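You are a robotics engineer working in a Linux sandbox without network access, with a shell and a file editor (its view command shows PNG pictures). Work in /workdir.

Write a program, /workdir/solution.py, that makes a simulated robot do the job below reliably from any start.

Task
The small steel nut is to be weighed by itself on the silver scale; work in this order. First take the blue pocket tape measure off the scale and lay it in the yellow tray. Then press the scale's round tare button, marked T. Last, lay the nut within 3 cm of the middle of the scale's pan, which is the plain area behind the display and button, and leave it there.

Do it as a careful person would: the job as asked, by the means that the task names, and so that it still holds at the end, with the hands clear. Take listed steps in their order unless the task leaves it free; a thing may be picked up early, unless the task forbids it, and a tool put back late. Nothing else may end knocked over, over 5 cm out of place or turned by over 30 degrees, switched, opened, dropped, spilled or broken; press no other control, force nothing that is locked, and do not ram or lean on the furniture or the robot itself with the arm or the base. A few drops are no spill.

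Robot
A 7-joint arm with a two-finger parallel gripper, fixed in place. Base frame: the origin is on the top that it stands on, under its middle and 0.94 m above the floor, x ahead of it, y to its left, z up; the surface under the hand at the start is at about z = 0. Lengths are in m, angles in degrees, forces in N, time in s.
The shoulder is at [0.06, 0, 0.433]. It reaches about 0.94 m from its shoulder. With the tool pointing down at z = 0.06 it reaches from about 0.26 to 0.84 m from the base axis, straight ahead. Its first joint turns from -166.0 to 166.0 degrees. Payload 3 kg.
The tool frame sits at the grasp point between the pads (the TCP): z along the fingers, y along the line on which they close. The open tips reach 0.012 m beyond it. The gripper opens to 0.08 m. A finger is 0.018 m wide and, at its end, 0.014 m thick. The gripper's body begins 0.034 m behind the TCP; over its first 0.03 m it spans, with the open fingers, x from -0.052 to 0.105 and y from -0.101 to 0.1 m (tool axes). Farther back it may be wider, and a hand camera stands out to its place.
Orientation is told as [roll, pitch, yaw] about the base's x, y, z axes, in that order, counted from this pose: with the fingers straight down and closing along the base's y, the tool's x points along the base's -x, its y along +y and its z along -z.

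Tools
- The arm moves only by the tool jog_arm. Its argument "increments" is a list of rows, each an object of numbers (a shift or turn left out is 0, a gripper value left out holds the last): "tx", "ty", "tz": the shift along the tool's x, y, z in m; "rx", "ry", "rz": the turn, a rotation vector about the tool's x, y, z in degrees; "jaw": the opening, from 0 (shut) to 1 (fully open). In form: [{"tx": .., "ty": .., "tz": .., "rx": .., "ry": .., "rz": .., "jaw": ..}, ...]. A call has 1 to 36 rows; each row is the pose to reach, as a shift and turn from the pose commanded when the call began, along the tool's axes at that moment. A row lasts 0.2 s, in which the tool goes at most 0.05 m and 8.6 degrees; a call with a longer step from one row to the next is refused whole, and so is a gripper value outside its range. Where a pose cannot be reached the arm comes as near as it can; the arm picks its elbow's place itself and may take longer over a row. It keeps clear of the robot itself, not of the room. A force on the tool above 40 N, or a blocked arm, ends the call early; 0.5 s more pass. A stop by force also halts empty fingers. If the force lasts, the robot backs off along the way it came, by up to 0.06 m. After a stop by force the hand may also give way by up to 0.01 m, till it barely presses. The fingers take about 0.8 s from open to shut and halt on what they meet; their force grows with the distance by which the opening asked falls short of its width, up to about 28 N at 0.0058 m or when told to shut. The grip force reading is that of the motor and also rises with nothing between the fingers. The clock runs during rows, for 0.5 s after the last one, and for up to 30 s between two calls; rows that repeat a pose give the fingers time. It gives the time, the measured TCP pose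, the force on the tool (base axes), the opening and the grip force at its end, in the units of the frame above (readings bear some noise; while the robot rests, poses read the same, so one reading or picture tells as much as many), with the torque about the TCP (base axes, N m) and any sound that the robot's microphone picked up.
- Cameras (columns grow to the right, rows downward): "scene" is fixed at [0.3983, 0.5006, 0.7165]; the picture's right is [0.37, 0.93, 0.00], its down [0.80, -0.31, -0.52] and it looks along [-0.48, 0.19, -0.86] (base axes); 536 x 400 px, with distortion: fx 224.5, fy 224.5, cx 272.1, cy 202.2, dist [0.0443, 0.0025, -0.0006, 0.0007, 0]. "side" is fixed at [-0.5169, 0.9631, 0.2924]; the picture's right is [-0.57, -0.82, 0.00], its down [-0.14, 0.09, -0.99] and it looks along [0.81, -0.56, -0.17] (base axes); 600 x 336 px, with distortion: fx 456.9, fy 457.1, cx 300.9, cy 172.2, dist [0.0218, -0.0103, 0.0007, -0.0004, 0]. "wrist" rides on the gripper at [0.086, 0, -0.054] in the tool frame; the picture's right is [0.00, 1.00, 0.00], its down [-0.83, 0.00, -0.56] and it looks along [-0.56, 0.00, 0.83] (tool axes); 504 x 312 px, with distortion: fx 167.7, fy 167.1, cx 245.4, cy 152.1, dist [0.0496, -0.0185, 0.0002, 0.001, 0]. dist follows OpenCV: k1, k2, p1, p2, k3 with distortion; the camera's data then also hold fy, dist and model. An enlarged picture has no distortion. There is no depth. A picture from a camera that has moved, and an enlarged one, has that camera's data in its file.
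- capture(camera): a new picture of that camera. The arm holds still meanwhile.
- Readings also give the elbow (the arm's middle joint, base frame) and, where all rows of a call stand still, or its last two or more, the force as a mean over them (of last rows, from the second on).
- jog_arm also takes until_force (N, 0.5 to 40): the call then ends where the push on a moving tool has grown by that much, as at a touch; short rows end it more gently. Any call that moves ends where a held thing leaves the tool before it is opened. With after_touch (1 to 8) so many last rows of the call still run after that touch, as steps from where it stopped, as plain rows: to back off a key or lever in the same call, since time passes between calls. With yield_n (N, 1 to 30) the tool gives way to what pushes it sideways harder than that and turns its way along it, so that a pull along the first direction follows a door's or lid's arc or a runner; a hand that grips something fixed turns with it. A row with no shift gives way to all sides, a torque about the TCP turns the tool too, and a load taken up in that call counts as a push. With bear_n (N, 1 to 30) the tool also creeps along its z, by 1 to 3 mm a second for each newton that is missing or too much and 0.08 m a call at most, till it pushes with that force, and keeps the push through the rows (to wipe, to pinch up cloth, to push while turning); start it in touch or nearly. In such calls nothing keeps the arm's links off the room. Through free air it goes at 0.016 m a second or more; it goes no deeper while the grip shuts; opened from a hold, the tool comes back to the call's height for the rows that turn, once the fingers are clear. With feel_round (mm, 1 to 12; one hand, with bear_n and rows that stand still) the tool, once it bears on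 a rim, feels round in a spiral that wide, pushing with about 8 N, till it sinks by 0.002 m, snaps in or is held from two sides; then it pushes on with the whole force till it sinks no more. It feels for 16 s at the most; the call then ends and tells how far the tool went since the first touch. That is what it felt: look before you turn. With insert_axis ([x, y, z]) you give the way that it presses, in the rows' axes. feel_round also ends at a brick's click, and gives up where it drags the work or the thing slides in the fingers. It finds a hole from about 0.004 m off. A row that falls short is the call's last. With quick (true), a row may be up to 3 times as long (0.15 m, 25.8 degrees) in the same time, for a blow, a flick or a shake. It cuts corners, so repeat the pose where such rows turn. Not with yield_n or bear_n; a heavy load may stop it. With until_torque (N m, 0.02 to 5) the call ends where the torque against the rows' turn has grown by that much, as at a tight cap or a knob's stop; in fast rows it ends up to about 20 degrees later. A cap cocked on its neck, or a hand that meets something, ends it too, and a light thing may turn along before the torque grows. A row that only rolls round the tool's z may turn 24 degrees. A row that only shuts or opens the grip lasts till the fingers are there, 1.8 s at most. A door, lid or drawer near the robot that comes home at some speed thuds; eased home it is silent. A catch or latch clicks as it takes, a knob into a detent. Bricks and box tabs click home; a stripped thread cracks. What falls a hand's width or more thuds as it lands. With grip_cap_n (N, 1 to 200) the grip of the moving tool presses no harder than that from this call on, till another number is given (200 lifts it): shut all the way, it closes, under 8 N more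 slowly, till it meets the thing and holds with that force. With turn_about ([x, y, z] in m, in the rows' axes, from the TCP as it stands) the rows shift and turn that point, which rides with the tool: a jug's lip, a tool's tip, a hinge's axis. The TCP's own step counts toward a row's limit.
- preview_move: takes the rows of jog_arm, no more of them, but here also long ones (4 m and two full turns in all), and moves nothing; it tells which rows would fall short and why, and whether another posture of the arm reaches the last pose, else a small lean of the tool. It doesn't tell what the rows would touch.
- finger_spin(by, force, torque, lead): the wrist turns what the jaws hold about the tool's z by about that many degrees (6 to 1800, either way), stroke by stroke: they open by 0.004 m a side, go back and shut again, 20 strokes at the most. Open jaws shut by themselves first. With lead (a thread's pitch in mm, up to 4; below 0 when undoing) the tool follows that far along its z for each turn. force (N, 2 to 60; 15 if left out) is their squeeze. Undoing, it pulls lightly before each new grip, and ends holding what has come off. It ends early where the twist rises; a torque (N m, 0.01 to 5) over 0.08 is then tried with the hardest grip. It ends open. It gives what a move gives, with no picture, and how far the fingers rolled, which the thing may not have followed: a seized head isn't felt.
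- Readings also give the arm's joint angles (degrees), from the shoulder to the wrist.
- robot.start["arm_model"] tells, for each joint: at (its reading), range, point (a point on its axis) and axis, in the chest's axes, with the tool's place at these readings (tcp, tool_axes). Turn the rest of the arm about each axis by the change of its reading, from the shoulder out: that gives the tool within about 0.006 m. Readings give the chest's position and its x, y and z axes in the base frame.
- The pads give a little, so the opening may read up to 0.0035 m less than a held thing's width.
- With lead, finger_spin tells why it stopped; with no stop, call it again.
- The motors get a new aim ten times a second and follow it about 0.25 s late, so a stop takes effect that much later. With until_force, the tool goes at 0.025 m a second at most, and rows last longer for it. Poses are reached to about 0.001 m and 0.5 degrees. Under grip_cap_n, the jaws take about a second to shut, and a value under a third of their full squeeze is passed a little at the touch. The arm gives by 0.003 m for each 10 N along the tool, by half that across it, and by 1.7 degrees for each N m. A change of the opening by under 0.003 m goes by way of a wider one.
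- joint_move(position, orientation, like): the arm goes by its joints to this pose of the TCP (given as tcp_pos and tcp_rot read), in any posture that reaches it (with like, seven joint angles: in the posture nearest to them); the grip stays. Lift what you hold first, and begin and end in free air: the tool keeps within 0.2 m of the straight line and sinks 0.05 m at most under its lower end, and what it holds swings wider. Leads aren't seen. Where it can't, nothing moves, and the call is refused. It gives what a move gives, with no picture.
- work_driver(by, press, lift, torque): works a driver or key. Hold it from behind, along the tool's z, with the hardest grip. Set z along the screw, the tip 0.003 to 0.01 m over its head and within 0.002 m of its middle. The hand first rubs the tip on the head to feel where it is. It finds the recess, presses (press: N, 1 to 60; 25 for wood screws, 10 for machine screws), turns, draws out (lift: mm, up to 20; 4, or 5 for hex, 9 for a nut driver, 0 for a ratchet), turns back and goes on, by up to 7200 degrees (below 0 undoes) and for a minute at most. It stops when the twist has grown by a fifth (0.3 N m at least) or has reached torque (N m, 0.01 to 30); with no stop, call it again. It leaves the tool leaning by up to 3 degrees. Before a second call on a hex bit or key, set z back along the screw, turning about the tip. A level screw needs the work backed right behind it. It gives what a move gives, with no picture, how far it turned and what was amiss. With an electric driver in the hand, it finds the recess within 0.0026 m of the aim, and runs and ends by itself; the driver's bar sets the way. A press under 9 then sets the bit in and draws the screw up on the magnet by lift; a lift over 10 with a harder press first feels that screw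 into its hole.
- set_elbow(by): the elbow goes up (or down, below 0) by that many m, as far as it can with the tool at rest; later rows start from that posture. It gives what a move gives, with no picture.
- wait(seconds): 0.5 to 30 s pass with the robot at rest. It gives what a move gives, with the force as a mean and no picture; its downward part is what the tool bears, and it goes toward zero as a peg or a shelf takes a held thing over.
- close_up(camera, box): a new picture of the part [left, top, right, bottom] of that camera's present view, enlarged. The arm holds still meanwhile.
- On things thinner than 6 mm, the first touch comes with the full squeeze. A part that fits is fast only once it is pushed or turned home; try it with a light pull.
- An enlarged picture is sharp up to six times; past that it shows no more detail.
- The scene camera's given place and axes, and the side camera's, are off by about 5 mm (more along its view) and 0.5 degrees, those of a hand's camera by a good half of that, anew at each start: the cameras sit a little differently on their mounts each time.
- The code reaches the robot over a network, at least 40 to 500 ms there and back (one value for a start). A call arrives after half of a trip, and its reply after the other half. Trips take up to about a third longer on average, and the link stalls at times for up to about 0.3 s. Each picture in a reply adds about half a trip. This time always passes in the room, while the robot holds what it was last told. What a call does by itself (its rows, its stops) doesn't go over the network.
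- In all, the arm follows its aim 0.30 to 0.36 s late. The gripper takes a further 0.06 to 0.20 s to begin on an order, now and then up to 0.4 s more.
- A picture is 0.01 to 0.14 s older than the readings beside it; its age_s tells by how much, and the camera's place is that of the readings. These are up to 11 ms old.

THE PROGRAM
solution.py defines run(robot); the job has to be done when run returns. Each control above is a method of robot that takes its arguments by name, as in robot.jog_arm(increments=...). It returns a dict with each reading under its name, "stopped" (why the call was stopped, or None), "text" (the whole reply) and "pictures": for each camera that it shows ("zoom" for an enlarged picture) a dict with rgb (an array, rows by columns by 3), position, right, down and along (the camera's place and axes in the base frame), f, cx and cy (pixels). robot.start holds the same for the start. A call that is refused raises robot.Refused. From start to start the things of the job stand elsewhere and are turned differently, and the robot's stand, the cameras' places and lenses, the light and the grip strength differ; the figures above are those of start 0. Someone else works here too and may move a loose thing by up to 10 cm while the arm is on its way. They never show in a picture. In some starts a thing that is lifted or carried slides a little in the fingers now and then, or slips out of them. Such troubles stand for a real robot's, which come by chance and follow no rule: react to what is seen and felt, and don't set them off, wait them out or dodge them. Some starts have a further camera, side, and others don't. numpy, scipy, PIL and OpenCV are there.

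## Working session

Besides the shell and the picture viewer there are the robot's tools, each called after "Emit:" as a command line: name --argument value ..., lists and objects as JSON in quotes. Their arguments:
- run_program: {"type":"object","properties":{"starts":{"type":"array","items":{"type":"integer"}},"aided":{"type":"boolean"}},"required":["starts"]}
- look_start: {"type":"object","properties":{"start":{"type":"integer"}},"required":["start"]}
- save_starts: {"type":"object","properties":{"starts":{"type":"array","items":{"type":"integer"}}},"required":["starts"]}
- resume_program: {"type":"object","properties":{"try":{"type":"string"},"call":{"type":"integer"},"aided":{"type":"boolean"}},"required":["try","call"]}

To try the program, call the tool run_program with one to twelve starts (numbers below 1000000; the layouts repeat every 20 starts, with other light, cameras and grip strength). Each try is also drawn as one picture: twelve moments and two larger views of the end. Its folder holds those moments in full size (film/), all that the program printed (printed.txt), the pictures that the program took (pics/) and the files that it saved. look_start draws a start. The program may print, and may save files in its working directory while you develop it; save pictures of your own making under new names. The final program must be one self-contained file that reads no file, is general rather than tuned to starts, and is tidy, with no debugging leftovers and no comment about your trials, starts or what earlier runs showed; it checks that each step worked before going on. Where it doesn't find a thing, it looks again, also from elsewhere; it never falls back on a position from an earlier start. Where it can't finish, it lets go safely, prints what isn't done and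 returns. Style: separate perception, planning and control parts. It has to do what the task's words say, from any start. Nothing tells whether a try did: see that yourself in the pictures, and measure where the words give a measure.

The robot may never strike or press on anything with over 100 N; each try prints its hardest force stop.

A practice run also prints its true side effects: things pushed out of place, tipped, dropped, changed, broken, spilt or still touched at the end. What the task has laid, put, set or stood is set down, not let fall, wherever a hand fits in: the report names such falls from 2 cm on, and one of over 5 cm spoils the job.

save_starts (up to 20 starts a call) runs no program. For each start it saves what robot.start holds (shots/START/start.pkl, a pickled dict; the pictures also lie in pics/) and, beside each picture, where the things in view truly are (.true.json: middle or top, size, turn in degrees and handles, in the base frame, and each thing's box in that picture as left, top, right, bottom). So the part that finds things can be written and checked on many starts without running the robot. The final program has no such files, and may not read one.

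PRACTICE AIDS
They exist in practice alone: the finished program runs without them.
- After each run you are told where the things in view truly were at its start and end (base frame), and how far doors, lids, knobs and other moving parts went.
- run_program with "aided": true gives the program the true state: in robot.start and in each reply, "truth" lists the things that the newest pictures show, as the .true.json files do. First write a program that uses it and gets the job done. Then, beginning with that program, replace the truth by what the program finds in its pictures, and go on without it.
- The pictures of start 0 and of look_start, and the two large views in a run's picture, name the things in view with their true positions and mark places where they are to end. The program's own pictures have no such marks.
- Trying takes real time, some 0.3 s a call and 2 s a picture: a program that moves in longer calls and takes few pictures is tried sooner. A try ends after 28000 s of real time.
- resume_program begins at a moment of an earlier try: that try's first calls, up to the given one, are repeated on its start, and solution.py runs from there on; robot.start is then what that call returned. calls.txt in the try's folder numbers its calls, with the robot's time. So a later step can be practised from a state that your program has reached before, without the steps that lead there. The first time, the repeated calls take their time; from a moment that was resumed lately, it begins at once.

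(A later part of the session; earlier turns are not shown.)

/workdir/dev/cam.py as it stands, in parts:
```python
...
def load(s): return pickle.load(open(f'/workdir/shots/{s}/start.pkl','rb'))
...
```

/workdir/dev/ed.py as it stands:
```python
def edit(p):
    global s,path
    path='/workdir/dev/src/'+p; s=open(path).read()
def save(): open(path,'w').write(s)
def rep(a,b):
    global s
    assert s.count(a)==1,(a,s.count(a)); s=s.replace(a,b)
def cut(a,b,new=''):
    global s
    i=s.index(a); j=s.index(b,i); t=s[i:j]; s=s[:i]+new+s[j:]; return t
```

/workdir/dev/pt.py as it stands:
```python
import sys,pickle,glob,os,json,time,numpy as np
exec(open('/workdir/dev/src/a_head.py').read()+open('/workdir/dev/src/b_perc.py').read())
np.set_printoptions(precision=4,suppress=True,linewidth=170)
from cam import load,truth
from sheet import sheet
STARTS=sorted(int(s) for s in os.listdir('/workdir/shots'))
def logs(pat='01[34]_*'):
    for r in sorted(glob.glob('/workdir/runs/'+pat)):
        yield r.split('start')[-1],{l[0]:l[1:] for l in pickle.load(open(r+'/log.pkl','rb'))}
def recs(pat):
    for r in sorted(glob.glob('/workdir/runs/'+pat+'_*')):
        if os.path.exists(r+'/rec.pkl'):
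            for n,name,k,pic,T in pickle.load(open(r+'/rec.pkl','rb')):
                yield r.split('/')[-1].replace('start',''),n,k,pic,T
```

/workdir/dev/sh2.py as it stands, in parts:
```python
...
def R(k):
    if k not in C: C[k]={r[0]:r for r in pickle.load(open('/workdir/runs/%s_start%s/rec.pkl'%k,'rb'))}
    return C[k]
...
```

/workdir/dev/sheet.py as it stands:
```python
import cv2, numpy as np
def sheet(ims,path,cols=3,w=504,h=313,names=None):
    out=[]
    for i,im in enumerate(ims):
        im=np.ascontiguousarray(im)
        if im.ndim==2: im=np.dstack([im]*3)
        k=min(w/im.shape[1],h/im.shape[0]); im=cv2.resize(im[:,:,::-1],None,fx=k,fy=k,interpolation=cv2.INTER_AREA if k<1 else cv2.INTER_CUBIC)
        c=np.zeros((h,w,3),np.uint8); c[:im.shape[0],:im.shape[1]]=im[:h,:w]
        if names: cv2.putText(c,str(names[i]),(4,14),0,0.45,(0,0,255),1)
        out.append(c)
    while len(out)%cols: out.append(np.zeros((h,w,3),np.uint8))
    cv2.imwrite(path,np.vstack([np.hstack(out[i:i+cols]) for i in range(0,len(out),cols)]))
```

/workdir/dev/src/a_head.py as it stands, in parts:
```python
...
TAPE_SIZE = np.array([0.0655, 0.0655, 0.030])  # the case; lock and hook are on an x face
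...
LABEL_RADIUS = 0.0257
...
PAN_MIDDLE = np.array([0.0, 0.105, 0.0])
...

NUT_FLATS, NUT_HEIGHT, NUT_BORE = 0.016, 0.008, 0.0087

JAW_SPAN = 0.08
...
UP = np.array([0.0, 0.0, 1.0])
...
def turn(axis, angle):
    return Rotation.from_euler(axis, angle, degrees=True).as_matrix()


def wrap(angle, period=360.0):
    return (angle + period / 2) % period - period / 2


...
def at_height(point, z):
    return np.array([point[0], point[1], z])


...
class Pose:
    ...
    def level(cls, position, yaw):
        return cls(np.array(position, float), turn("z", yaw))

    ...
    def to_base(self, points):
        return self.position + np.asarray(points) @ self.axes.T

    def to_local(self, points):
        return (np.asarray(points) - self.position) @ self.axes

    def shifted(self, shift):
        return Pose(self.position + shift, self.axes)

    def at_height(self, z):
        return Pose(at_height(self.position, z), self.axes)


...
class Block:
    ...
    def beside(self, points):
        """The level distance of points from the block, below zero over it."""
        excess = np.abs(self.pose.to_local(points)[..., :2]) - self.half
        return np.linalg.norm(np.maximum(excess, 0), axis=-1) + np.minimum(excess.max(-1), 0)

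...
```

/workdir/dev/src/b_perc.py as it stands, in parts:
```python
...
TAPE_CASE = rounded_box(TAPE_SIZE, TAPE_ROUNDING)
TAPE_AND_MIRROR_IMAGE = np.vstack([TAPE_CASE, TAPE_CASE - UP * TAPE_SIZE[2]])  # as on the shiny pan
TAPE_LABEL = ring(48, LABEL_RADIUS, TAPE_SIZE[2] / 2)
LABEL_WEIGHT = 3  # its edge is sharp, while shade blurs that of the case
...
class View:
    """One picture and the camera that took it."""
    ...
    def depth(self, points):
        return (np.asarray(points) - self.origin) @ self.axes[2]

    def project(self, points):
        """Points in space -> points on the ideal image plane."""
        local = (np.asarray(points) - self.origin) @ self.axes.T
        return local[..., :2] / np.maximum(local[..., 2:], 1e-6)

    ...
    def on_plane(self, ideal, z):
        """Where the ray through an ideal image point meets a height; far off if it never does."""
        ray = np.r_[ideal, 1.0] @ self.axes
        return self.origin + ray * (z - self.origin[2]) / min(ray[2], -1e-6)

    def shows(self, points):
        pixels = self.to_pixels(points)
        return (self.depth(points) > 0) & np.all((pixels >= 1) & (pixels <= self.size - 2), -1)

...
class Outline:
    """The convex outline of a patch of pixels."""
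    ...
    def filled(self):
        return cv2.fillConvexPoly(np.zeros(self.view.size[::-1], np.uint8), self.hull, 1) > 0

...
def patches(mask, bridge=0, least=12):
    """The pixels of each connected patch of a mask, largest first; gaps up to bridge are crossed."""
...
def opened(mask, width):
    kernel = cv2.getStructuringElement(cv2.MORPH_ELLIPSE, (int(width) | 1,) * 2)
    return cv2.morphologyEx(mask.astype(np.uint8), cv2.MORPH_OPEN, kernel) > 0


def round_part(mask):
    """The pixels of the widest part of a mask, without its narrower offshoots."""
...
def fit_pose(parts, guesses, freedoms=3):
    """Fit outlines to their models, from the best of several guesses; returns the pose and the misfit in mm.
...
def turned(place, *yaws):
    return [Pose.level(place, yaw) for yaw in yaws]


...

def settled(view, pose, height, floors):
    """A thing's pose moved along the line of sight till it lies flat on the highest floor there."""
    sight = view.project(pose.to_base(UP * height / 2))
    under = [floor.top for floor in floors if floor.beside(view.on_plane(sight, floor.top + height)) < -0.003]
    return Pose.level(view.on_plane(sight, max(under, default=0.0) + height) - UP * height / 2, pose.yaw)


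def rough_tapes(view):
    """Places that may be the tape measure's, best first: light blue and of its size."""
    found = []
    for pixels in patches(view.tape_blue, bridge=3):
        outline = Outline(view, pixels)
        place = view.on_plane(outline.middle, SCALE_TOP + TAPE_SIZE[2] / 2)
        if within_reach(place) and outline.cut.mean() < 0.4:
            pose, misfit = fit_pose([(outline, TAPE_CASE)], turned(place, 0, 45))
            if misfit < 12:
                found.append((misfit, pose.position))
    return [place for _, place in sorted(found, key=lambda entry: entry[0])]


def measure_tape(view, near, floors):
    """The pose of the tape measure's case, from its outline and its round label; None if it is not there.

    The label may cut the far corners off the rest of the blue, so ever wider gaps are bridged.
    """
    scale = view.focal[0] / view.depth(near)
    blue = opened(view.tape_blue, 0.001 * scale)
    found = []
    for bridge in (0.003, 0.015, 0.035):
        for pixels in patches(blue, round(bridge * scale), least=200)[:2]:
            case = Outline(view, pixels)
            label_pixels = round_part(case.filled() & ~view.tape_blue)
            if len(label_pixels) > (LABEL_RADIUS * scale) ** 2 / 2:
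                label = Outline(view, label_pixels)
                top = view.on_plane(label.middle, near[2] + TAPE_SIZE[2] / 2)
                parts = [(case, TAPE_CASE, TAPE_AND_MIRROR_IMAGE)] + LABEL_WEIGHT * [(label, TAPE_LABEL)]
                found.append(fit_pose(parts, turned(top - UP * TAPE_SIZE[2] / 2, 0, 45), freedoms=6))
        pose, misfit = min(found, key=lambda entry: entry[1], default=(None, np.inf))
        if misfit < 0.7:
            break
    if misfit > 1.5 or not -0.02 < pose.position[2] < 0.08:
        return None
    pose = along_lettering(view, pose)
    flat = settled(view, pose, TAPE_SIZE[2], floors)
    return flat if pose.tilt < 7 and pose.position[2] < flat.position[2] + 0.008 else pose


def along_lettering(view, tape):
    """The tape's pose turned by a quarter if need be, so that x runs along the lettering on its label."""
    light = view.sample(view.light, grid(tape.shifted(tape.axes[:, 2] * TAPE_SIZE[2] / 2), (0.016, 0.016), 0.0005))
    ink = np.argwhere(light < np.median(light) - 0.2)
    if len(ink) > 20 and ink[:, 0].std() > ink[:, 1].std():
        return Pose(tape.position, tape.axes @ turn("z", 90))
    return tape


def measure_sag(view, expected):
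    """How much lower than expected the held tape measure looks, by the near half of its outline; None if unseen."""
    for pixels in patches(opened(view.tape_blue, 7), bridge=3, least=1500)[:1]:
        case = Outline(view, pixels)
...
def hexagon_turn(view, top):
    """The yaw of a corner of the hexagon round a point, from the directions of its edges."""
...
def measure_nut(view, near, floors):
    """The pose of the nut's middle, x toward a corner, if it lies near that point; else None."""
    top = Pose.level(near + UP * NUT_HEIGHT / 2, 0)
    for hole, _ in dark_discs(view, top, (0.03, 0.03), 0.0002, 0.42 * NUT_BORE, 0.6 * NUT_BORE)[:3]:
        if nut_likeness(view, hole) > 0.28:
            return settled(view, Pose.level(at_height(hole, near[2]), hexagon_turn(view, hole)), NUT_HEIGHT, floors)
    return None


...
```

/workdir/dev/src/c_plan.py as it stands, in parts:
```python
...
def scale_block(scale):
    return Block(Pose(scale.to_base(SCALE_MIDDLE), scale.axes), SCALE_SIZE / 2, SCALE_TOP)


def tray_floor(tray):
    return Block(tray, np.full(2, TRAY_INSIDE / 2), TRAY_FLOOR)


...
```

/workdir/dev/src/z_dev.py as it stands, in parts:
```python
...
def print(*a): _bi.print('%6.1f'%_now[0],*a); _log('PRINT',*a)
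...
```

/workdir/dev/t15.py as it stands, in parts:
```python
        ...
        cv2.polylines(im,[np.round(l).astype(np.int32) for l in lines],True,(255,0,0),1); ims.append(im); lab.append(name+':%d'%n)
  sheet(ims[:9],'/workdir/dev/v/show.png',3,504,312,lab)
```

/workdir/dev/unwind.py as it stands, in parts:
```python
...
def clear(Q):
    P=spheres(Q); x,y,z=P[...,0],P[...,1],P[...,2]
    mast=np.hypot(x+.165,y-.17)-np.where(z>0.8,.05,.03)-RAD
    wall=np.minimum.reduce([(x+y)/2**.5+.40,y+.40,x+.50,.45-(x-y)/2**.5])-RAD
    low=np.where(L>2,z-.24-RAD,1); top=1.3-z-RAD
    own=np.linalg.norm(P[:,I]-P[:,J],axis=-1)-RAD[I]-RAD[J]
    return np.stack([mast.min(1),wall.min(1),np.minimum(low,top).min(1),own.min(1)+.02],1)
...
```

```bash
cd /workdir/dev; cat t13.py; cp src/b_perc.py /tmp/b_old.py; cat > /tmp/e4.py <<'EOF'
exec(open('/workdir/dev/ed.py').read())
edit('b_perc.py')
cut('def settled(','def rough_tapes','''def settled(view, pose, size, floors):
    """A box's pose moved along the line of sight of its top face till it rests on the highest floor there."""
    top = pose.to_base(UP * size / 2)
    foot = pose.to_base(-np.sign(pose.axes[2].round(3)) * size / 2)

    def shift_onto(height):
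        return view.on_plane(view.project(top), height + top[2] - foot[2]) - top

    under = [floor.top for floor in floors if floor.beside(foot + shift_onto(floor.top)) < -0.003]
    return pose.shifted(shift_onto(max(under, default=0.0)))


''')
cut('def measure_tape(','def along_lettering','''def measure_tape(view, near, floors):
    """The pose of the tape measure's case, from its outline and its round label; None if it is not there.

    The label may cut the far corners off the rest of the blue, so ever wider gaps are bridged.
    """
    scale = view.focal[0] / view.depth(near)
    blue = opened(view.tape_blue, 0.001 * scale)
    cases, found = [], []
    for bridge in (0.003, 0.015, 0.035):
        for pixels in patches(blue, round(bridge * scale), least=200)[:2]:
            cases.append(case := Outline(view, pixels))
            label_pixels = round_part(case.filled() & ~view.tape_blue)
            if len(label_pixels) > (LABEL_RADIUS * scale) ** 2 / 2:
                label = Outline(view, label_pixels)
                top = view.on_plane(label.middle, near[2] + TAPE_SIZE[2] / 2)
                parts = [(case, TAPE_CASE, TAPE_AND_MIRROR_IMAGE)] + LABEL_WEIGHT * [(label, TAPE_LABEL)]
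                found.append(fit_pose(parts, turned(top - UP * TAPE_SIZE[2] / 2, 0, 45), freedoms=6))
        pose, misfit = min(found, key=lambda entry: entry[1], default=(None, np.inf))
        if misfit < 0.7:
            break
    DBG['label']=(pose,misfit)
    if misfit > 1.5 or not -0.02 < pose.position[2] < 0.08 or pose.tilt > 70:
        return overturned_tape(view, cases[0], floors) if cases else None
    pose = along_lettering(view, pose)
    resting = settled(view, Pose.level(pose.position, pose.yaw) if pose.tilt < 7 else pose, TAPE_SIZE, floors)
    return resting if pose.position[2] < resting.position[2] + 0.008 else pose


def overturned_tape(view, case, floors):
    """The pose of a tape measure that lies on its label or stands on edge, from its outline alone; or None."""
    place = view.on_plane(case.middle, TAPE_SIZE[2])
    axes = [turn("z", yaw) for yaw in (0, 45)] + [turn("z", yaw) @ turn("x", 90) for yaw in (0, 45, 90, 135)]
    guesses = [settled(view, Pose(place, way), TAPE_SIZE, floors) for way in axes]
    pose, misfit = fit_pose([(case, TAPE_CASE)], guesses)
    DBG['bare']=(pose,misfit,case.cut.mean())
    return pose if misfit < 1.2 and case.cut.mean() < 0.3 else None


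''')
rep('''            return settled(view, Pose.level(at_height(hole, near[2]), hexagon_turn(view, hole)), NUT_HEIGHT, floors)
''','''            return settled(view, Pose.level(at_height(hole, near[2]), hexagon_turn(view, hole)), NUT_SIZE, floors)
''')
s+='DBG={}\n'
save()
edit('a_head.py')
rep("NUT_FLATS, NUT_HEIGHT, NUT_BORE = 0.016, 0.008, 0.0087\n","NUT_CORNERS, NUT_FLATS, NUT_HEIGHT, NUT_BORE = 0.0185, 0.016, 0.008, 0.0087\nNUT_SIZE = np.array([NUT_CORNERS, NUT_FLATS, NUT_HEIGHT])\n")
save()
EOF
python /tmp/e4.py; cat > t17.py <<'EOF'
from pt import *
exec(open('/workdir/dev/src/c_plan.py').read())
for run in sys.argv[1:]:
  for r in sorted(glob.glob('/workdir/runs/%s*'%run)):
    rec={x[0]:x for x in pickle.load(open(r+'/rec.pkl','rb'))}
    L=open(r+'/log.txt').read().split('\n'); seen=set()
    for i,l in enumerate(L):
        if 'measure_tape' in l and 'close_up' in L[i-1]:
            n=int(L[i-1].split()[1]); _,_,k,pic,T=rec[n]; t=T['pocket tape measure']; c=np.array(t['centre'])
            old='None' in l.split('truetilt')[0]
            v=View(pic); inview=v.shows(c[None]).all()
            if not old and t['tilt']==0 and inview: continue
            key=(k['camera'],tuple(np.array(k['box'])//6),tuple(v.origin.round(2)))
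            if key in seen: continue
            seen.add(key)
            ty,pn=T['yellow to test tray'],T['parts scale pan']; p=Pose.level(pn['top'],pn['yaw'])
            floors=[tray_floor(Pose.level(at_height(ty['top'],0),ty['yaw'])),scale_block(Pose(p.to_base(-PAN_MIDDLE),p.axes))]
            DBG.clear(); t0=time.time()
            m=measure_tape(v,v.on_plane([0,0],0.033),floors)
            if not DBG.get('bare') and not m: continue
            lb=DBG['label']; b=DBG.get('bare')
            print(r[-12:],n,k['camera'][0],'%.1f'%(v.focal[0]/v.depth(c)/1000),'IN ' if inview else 'out','tilt',t['tilt'],'| label %.1f'%lb[1],'t%.0f'%lb[0].tilt if lb[0] else '','| bare %.1f t%.0f cut%.1f'%(b[1],b[0].tilt,b[2]) if b else '','=>',
              ('%s yaw%.0f t%.0f'%((Pose.level(c,t['yaw']).to_local(m.position)*1000).round(0),wrap(m.yaw-t['yaw'],90),m.tilt)) if m else None)
EOF
(python t17.py 020 018_start1 > /tmp/a.txt & python t17.py 021 > /tmp/b.txt; wait); grep -c out /tmp/a.txt /tmp/b.txt; cat /tmp/a.txt /tmp/b.txt | grep -v "out.*None" | cut -c4- | head -120;  cat /tmp/a.txt /tmp/b.txt | grep  "out.*None" | sed 's/.*bare//' | sort -n | head -8
```

```text
from pt import *
import collections
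from multiprocessing import Pool
def job(a):
    s,n,k,pic,T=a
    if 'box' in k and 'pocket tape measure' in T:
        v=View(pic); t=T['pocket tape measure']; c=np.array(t['centre'])
        if np.abs(v.to_pixels(c)-v.size/2).max()<40 and v.tape_blue.mean()>0.004:
            t0=time.time()
            p=measure_tape(v,c,[Block(Pose.level(c,0),np.array([.1,.1]),c[2]-0.016)])
            key=k['camera']+('far' if v.depth(c)>0.3 else 'low' if v.depth(c)<0.13 else '')
            return s,n,key,p,c,t['yaw'],time.time()-t0
E=collections.defaultdict(list)
with Pool(4) as P: R=[r for r in P.map(job,[a for pat in sys.argv[1:] for a in recs(pat)],8) if r]
for s,n,key,p,c,yaw,dt in R:
    if p is None or (p.tilt>0.01 and 'far' not in key) or abs(wrap(p.yaw-yaw,180))>6: print(s,n,key,p and (p.position-c,round(p.tilt,1),round(wrap(p.yaw-yaw,180),1)))
    if p: E[key].append([*(np.abs(p.position-c)*1000),abs(wrap(p.yaw-yaw,180)),dt])
for k,e in E.items(): print(k,len(e),np.percentile(e,[50,90,100],axis=0).round(1).tolist())
/tmp/a.txt:11
/tmp/b.txt:18
_start174 25 w 2.3 IN  tilt 0 | label 4.0 t25 | bare 9.7 t90 cut0.0 => None
18_start1 15 w 2.7 IN  tilt 0 | label 3.5 t31 | bare 6.5 t90 cut0.3 => None
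18_start1 54 w 2.3 IN  tilt 17 | label 0.3 t19  => [-5.  2.  1.] yaw1 t19
18_start1 56 w 2.7 IN  tilt 17 | label 0.3 t16  => [-6.  2. -0.] yaw1 t16
18_start1 60 w 2.7 IN  tilt 17 | label 0.3 t15  => [-5.  2. -1.] yaw-0 t15
18_start1 62 w 2.8 IN  tilt 17 | label 0.2 t17  => [-3.  2.  1.] yaw1 t17
8_start14 2 s 2.1 IN  tilt 0 | label 0.5 t1  => [ 2.  5. -1.] yaw-2 t0
_start159 2 s 1.2 IN  tilt 0 | label 0.7 t3  => [-31.  16.  -1.] yaw2 t0
_start159 7 w 2.3 IN  tilt 0 | label 0.4 t2  => [-7. -5. -1.] yaw-3 t0
_start159 10 w 2.3 IN  tilt 0 | label 0.4 t2  => [-8. -6. -1.] yaw-4 t0
_start159 15 w 1.9 IN  tilt 0 | label 0.2 t1  => [-4. -1. -1.] yaw1 t0
_start159 21 w 1.9 IN  tilt 0 | label 0.2 t2  => [-6. -4. -1.] yaw-0 t0
_start159 35 w 2.1 IN  tilt 0 | label 0.4 t1  => [-5.  0. -1.] yaw4 t0
_start177 43 w 2.3 IN  tilt 90 | label inf  | bare 0.7 t90 cut0.2 => [-2.  1. -6.] yaw34 t90
_start177 45 w 2.7 IN  tilt 90 | label inf  | bare 1.0 t90 cut0.0 => [-2.  0. -6.] yaw31 t90
_start177 49 w 2.4 IN  tilt 90 | label inf  | bare 2.8 t90 cut0.0 => None
_start177 57 w 2.6 IN  tilt 90 | label 8.4 t31 | bare 0.8 t90 cut0.0 => [-3.  4. -6.] yaw34 t90
_start177 63 w 2.5 IN  tilt 90 | label inf  | bare 2.1 t90 cut0.0 => None
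_start177 68 w 2.5 IN  tilt 90 | label inf  | bare 1.0 t90 cut0.0 => [ 2.  1. -6.] yaw31 t90
_start179 46 w 2.4 IN  tilt 90 | label inf  | bare 0.6 t90 cut0.2 => [ 1.  1. -6.] yaw3 t90
_start179 48 w 2.7 IN  tilt 90 | label 8.7 t21 | bare 0.7 t90 cut0.0 => [ 1.  1. -6.] yaw3 t90
_start179 52 w 2.3 IN  tilt 90 | label inf  | bare 1.7 t90 cut0.0 => None
_start179 53 w 2.4 out tilt 90 | label 0.7 t21  => [ 91. 224.  33.] yaw-22 t21
_start179 55 s 2.7 IN  tilt 90 | label inf  | bare 0.8 t90 cut0.0 => [ 8. -5. -6.] yaw5 t90
_start179 66 w 2.5 IN  tilt 90 | label 7.1 t34 | bare 0.9 t90 cut0.0 => [-0.  3. -6.] yaw5 t90
_start179 73 w 2.4 IN  tilt 90 | label inf  | bare 2.9 t90 cut0.0 => None
_start179 79 w 2.5 out tilt 90 | label 0.8 t20  => [118. 152.  41.] yaw-30 t20
_start179 80 w 2.5 IN  tilt 90 | label inf  | bare 1.0 t90 cut0.0 => [ 1.  1. -6.] yaw3 t90
_start180 45 w 2.5 IN  tilt 23 | label 0.3 t21  => [-0. -0. -3.] yaw-2 t21
_start180 47 w 2.9 IN  tilt 23 | label 0.2 t22  => [-1. -0. -3.] yaw-0 t22
_start180 49 w 2.8 IN  tilt 23 | label 0.2 t22  => [-1. -0. -3.] yaw-0 t22
_start180 53 w 2.8 IN  tilt 23 | label 0.2 t21  => [-1. -2. -3.] yaw1 t21
_start180 55 w 2.8 IN  tilt 23 | label 0.2 t21  => [-1. -2. -3.] yaw0 t21
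_start180 57 w 2.9 IN  tilt 23 | label inf  | bare 5.2 t0 cut0.0 => None
_start180 59 w 2.8 IN  tilt 23 | label 0.2 t22  => [-1. -2. -3.] yaw0 t22
_start182 52 w 2.5 IN  tilt 33 | label 5.4 t20 | bare 3.9 t90 cut0.0 => None
_start182 54 w 2.7 IN  tilt 33 | label 5.1 t3 | bare 3.9 t90 cut0.0 => None
_start182 58 w 2.1 IN  tilt 33 | label 4.9 t6 | bare 4.3 t0 cut0.0 => None
_start182 60 s 2.7 IN  tilt 33 | label 0.2 t32  => [ 1. -3. -4.] yaw0 t32
_start182 62 w 2.9 IN  tilt 33 | label 0.5 t31  => [-3. -4. -3.] yaw-6 t31
_start182 64 w 2.9 IN  tilt 33 | label 0.4 t30  => [-3. -5. -3.] yaw-7 t30
_start182 68 w 2.9 IN  tilt 33 | label 0.4 t31  => [-5. -3. -4.] yaw4 t31
_start182 70 w 2.8 IN  tilt 33 | label 0.4 t31  => [-5. -3. -4.] yaw2 t31
_start182 73 w 2.8 IN  tilt 33 | label 2.8 t29 | bare 2.8 t90 cut0.0 => None
_start182 75 w 2.7 IN  tilt 33 | label 2.8 t29 | bare 2.8 t90 cut0.0 => None
_start182 79 w 2.1 IN  tilt 33 | label 4.4 t8 | bare 4.1 t0 cut0.0 => None
_start182 83 w 2.9 IN  tilt 33 | label 3.0 t31 | bare 3.3 t90 cut0.0 => None
_start182 85 w 2.7 IN  tilt 33 | label 2.8 t32 | bare 3.3 t90 cut0.0 => None
_start182 89 w 2.1 IN  tilt 33 | label 4.4 t8 | bare 4.1 t0 cut0.0 => None
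_start182 93 w 2.9 IN  tilt 33 | label 3.0 t26 | bare 3.0 t90 cut0.0 => None
_start182 95 w 2.7 IN  tilt 33 | label 2.9 t30 | bare 3.0 t90 cut0.0 => None
_start182 99 w 2.1 IN  tilt 33 | label 4.4 t8 | bare 4.1 t0 cut0.0 => None
_start182 105 w 2.7 IN  tilt 33 | label 2.9 t30 | bare 3.0 t90 cut0.0 => None
_start182 109 w 2.1 IN  tilt 33 | label 4.5 t7 | bare 4.1 t0 cut0.0 => None
_start182 113 w 2.9 IN  tilt 33 | label 0.6 t31  => [-2. -4. -4.] yaw-4 t31
_start182 115 w 2.8 IN  tilt 33 | label 1.6 t34 | bare 2.5 t90 cut0.0 => None
_start182 117 w 2.7 IN  tilt 33 | label 1.5 t35 | bare 2.5 t90 cut0.0 => None
_start182 121 w 2.1 IN  tilt 33 | label 4.3 t8 | bare 4.1 t0 cut0.0 => None
_start182 125 w 2.9 IN  tilt 33 | label 0.6 t31  => [-2. -5. -4.] yaw-3 t31
_start182 127 w 2.7 IN  tilt 33 | label 0.6 t32  => [-6. -1. -3.] yaw4 t32
_start182 129 w 2.8 IN  tilt 33 | label 0.6 t31  => [-6. -1. -3.] yaw5 t31
_start182 131 w 2.9 IN  tilt 33 | label 10.0 t14 | bare 7.4 t90 cut0.0 => None
_start182 133 w 2.8 IN  tilt 33 | label 3.1 t30 | bare 3.0 t90 cut0.0 => None
_start182 135 w 2.7 IN  tilt 33 | label 3.1 t29 | bare 3.0 t90 cut0.0 => None
_start182 143 w 2.9 IN  tilt 33 | label 3.0 t32 | bare 3.3 t90 cut0.0 => None
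_start182 149 w 2.1 IN  tilt 33 | label 4.4 t7 | bare 4.1 t0 cut0.0 => None
_start182 153 w 2.9 IN  tilt 33 | label 2.8 t34 | bare 3.0 t90 cut0.0 => None
_start182 155 w 2.7 IN  tilt 33 | label 3.1 t29 | bare 3.1 t90 cut0.0 => None
_start182 165 w 2.7 IN  tilt 33 | label 2.7 t36 | bare 3.1 t90 cut0.0 => None
_start182 169 w 2.1 IN  tilt 33 | label 4.5 t7 | bare 4.1 t0 cut0.0 => None
_start182 173 w 2.9 IN  tilt 33 | label 0.7 t32  => [-2. -5. -4.] yaw-3 t32
_start182 175 w 2.8 IN  tilt 33 | label 1.6 t34 | bare 2.5 t90 cut0.0 => None
_start182 182 w 2.1 IN  tilt 33 | label 4.5 t7 | bare 4.1 t0 cut0.0 => None
_start182 186 w 2.9 IN  tilt 33 | label 0.6 t32  => [-2. -5. -4.] yaw-3 t32
_start182 188 w 2.7 IN  tilt 33 | label 0.6 t32  => [-6. -1. -3.] yaw4 t32
_start182 190 w 2.8 IN  tilt 33 | label 0.6 t31  => [-6. -1. -3.] yaw5 t31
_start183 44 w 2.5 IN  tilt 25 | label 1.0 t23  => [-1. -4. -3.] yaw-3 t23
_start183 46 w 2.8 IN  tilt 25 | label 0.5 t23  => [-1. -3. -3.] yaw-1 t23
_start183 50 w 2.7 IN  tilt 25 | label 0.2 t23  => [-2. -4. -3.] yaw-0 t23
_start183 52 w 2.7 IN  tilt 25 | label 4.4 t17 | bare 4.7 t90 cut0.0 => None
_start183 54 w 2.7 IN  tilt 25 | label 0.2 t23  => [-3. -4. -3.] yaw-0 t23
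 3.7 t90 cut0.2 => None
 4.5 t0 cut0.0 => None
 7.4 t0 cut0.0 => None
 8.2 t90 cut0.0 => None
 8.4 t90 cut0.0 => None
 8.5 t90 cut0.0 => None
 8.5 t90 cut0.0 => None
 8.5 t90 cut0.0 => None
```

```bash
cd /workdir/dev; cat > t18.py <<'EOF'
from pt import *
ims=[];lab=[]
for a in sys.argv[1:]:
  run,s,ns=a.split(':'); rec={x[0]:x for x in pickle.load(open('/workdir/runs/%s_start%s/rec.pkl'%(run,s),'rb'))}
  for n in map(int,ns.split(',')):
    v=View(rec[n][3]); near=v.on_plane([0,0],0.033); scale=v.focal[0]/v.depth(near)
    blue=opened(v.tape_blue,0.001*scale); im=np.array(rec[n][3]['rgb']).copy()
    im[blue]=im[blue]//2+np.uint8([0,100,0])
    case=Outline(v,patches(blue,round(0.035*scale),least=200)[0])
    lp=round_part(case.filled()&~v.tape_blue)
    cv2.polylines(im,[case.hull],True,(255,0,0),1); cv2.polylines(im,[Outline(v,lp).hull],True,(255,255,0),1)
    ims.append(im); lab.append('%s:%d'%(s,n))
sheet(ims,'/workdir/dev/v/show.png',4,378,234,lab)
EOF
python t18.py 021:182:73,52,58,131,115 021:180:57 021:183:52 021:177:49
```

```text
(no output)
```

View /workdir/dev/v/show.png

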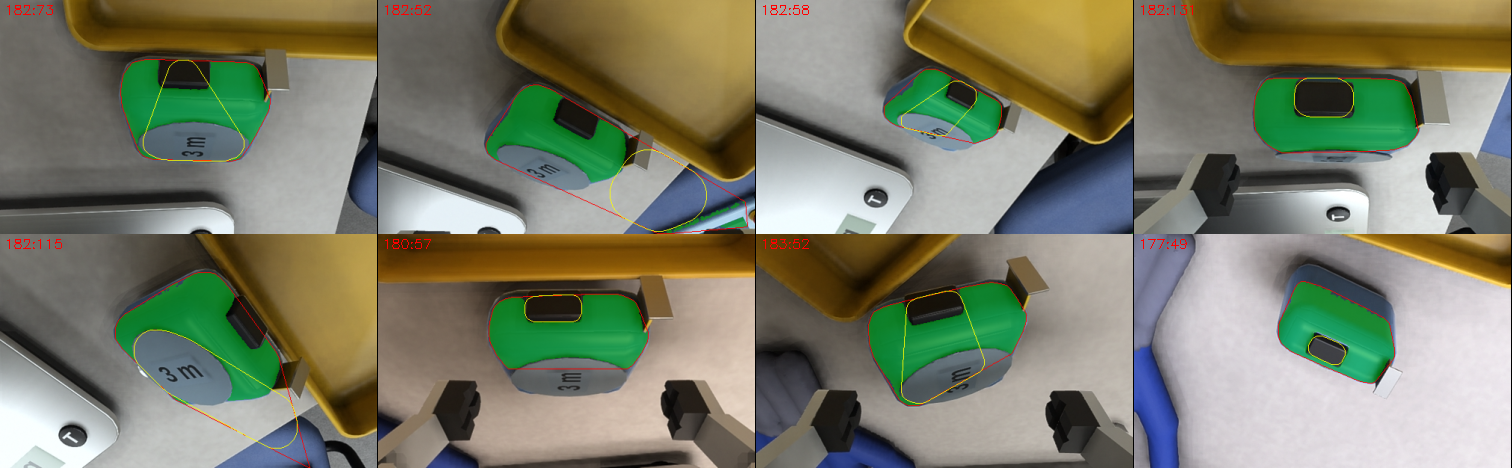

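```bash
cd /workdir; cat dev/build.sh; wc -l dev/src/*; cat dev/src/a_head.py
```

```text
#!/bin/bash
cd /workdir/dev/src
cat a_head.py b_perc.py c_plan.py d_ctrl.py e_job.py > ../final.py
if [ "$1" = final ]; then cp ../final.py /workdir/solution.py
elif [ "$1" = stress ]; then cat ../final.py z_dev.py z_stress.py > /workdir/solution.py
else cat ../final.py z_dev.py > /workdir/solution.py; fi
python -m py_compile /workdir/solution.py && wc -l ../final.py; rm -rf /workdir/__pycache__
  135 dev/src/a_head.py
  382 dev/src/b_perc.py
  231 dev/src/c_plan.py
  147 dev/src/d_ctrl.py
  357 dev/src/e_job.py
   46 dev/src/z_dev.py
   21 dev/src/z_stress.py
 1319 total
"""Weigh the nut: tape measure into the tray, press tare, nut onto the pan.

Lengths are in m, angles in degrees, forces in N, places in the base frame.
The parts: known shapes, geometry, perception, planning, control, and the job.
"""
from contextlib import suppress
from dataclasses import dataclass, replace
from functools import cached_property
from itertools import chain, product

import cv2
import numpy as np
from scipy.optimize import least_squares
from scipy.spatial.transform import Rotation

# ---------------------------------------------------------------- known shapes

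TAPE_SIZE = np.array([0.0655, 0.0655, 0.030])  # the case; lock and hook are on an x face
TAPE_ROUNDING = 0.012
LABEL_RADIUS = 0.0257

TRAY_SIDE, TRAY_INSIDE, TRAY_RIM, TRAY_FLOOR = 0.157, 0.148, 0.035, 0.004

# The scale's frame lies in the middle of its display, x toward the button, y toward the pan.
SCALE_SIZE, SCALE_TOP = np.array([0.17, 0.22]), 0.018
SCALE_MIDDLE = np.array([0.0, 0.087, 0.0])
PAN_MIDDLE = np.array([0.0, 0.105, 0.0])
DISPLAY_SIZE = np.array([0.060, 0.024])
BUTTON_MIDDLE = np.array([0.055, 0.001, 0.003])
BUTTON_RADIUS = 0.009

NUT_CORNERS, NUT_FLATS, NUT_HEIGHT, NUT_BORE = 0.0185, 0.016, 0.008, 0.0087
NUT_SIZE = np.array([NUT_CORNERS, NUT_FLATS, NUT_HEIGHT])

JAW_SPAN = 0.08
FINGER_TIP, FINGER_WIDTH, FINGER_THICKNESS = 0.012, 0.018, 0.014
SHOULDER = np.array([0.06, 0.0])
REACH = (0.18, 0.92)  # things are looked for at these distances from the shoulder's axis

UP = np.array([0.0, 0.0, 1.0])
TOOL_DOWN = np.diag([-1.0, 1.0, -1.0])


# -------------------------------------------------------------------- geometry

def turn(axis, angle):
    return Rotation.from_euler(axis, angle, degrees=True).as_matrix()


def wrap(angle, period=360.0):
    return (angle + period / 2) % period - period / 2


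def heading(vector):
    return np.degrees(np.arctan2(vector[1], vector[0]))


def azimuth(point):
    return heading(point[:2] - SHOULDER)


def apart(a, b):
    """The level distance between two points."""
    return float(np.hypot(a[0] - b[0], a[1] - b[1]))


def at_height(point, z):
    return np.array([point[0], point[1], z])


def ring(count, radius=1.0, z=0.0):
    angles = np.arange(count) * 2 * np.pi / count
    return np.c_[radius * np.cos(angles), radius * np.sin(angles), np.full(count, z)]


def rounded_rectangle(size, rounding, z):
    """Points on the corners of a level rectangle."""
    corners = np.array(list(product((-1, 1), (-1, 1), (0,)))) * [size[0] / 2 - rounding, size[1] / 2 - rounding, 0]
    return (corners[:, None] + ring(16, rounding, z)).reshape(-1, 3)


def rounded_box(size, rounding):
    """Points on the corners of a box about its middle."""
    layers = []
    for side, slope in product((-1, 1), np.radians([0, 22, 45, 68, 90])):
        inset = rounding * (1 - np.cos(slope))
        z = side * (size[2] / 2 - rounding * (1 - np.sin(slope)))
        layers.append(rounded_rectangle(size[:2] - 2 * inset, rounding - inset, z))
    return np.vstack(layers)


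@dataclass
class Pose:
    position: np.ndarray
    axes: np.ndarray

    @classmethod
    def level(cls, position, yaw):
        return cls(np.array(position, float), turn("z", yaw))

    @property
    def yaw(self):
        return heading(self.axes[:, 0])

    @property
    def tilt(self):
        return np.degrees(np.arccos(min(1.0, abs(self.axes[2, 2]))))

    def to_base(self, points):
        return self.position + np.asarray(points) @ self.axes.T

    def to_local(self, points):
        return (np.asarray(points) - self.position) @ self.axes

    def shifted(self, shift):
        return Pose(self.position + shift, self.axes)

    def at_height(self, z):
        return Pose(at_height(self.position, z), self.axes)


@dataclass
class Block:
    """Something that stands on the bench: a level box."""
    pose: Pose
    half: np.ndarray
    top: float

    def beside(self, points):
        """The level distance of points from the block, below zero over it."""
        excess = np.abs(self.pose.to_local(points)[..., :2]) - self.half
        return np.linalg.norm(np.maximum(excess, 0), axis=-1) + np.minimum(excess.max(-1), 0)

    def clearance(self, points):
        return float(np.maximum(self.beside(points), 3 * (points[:, 2] - self.top)).min())
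```

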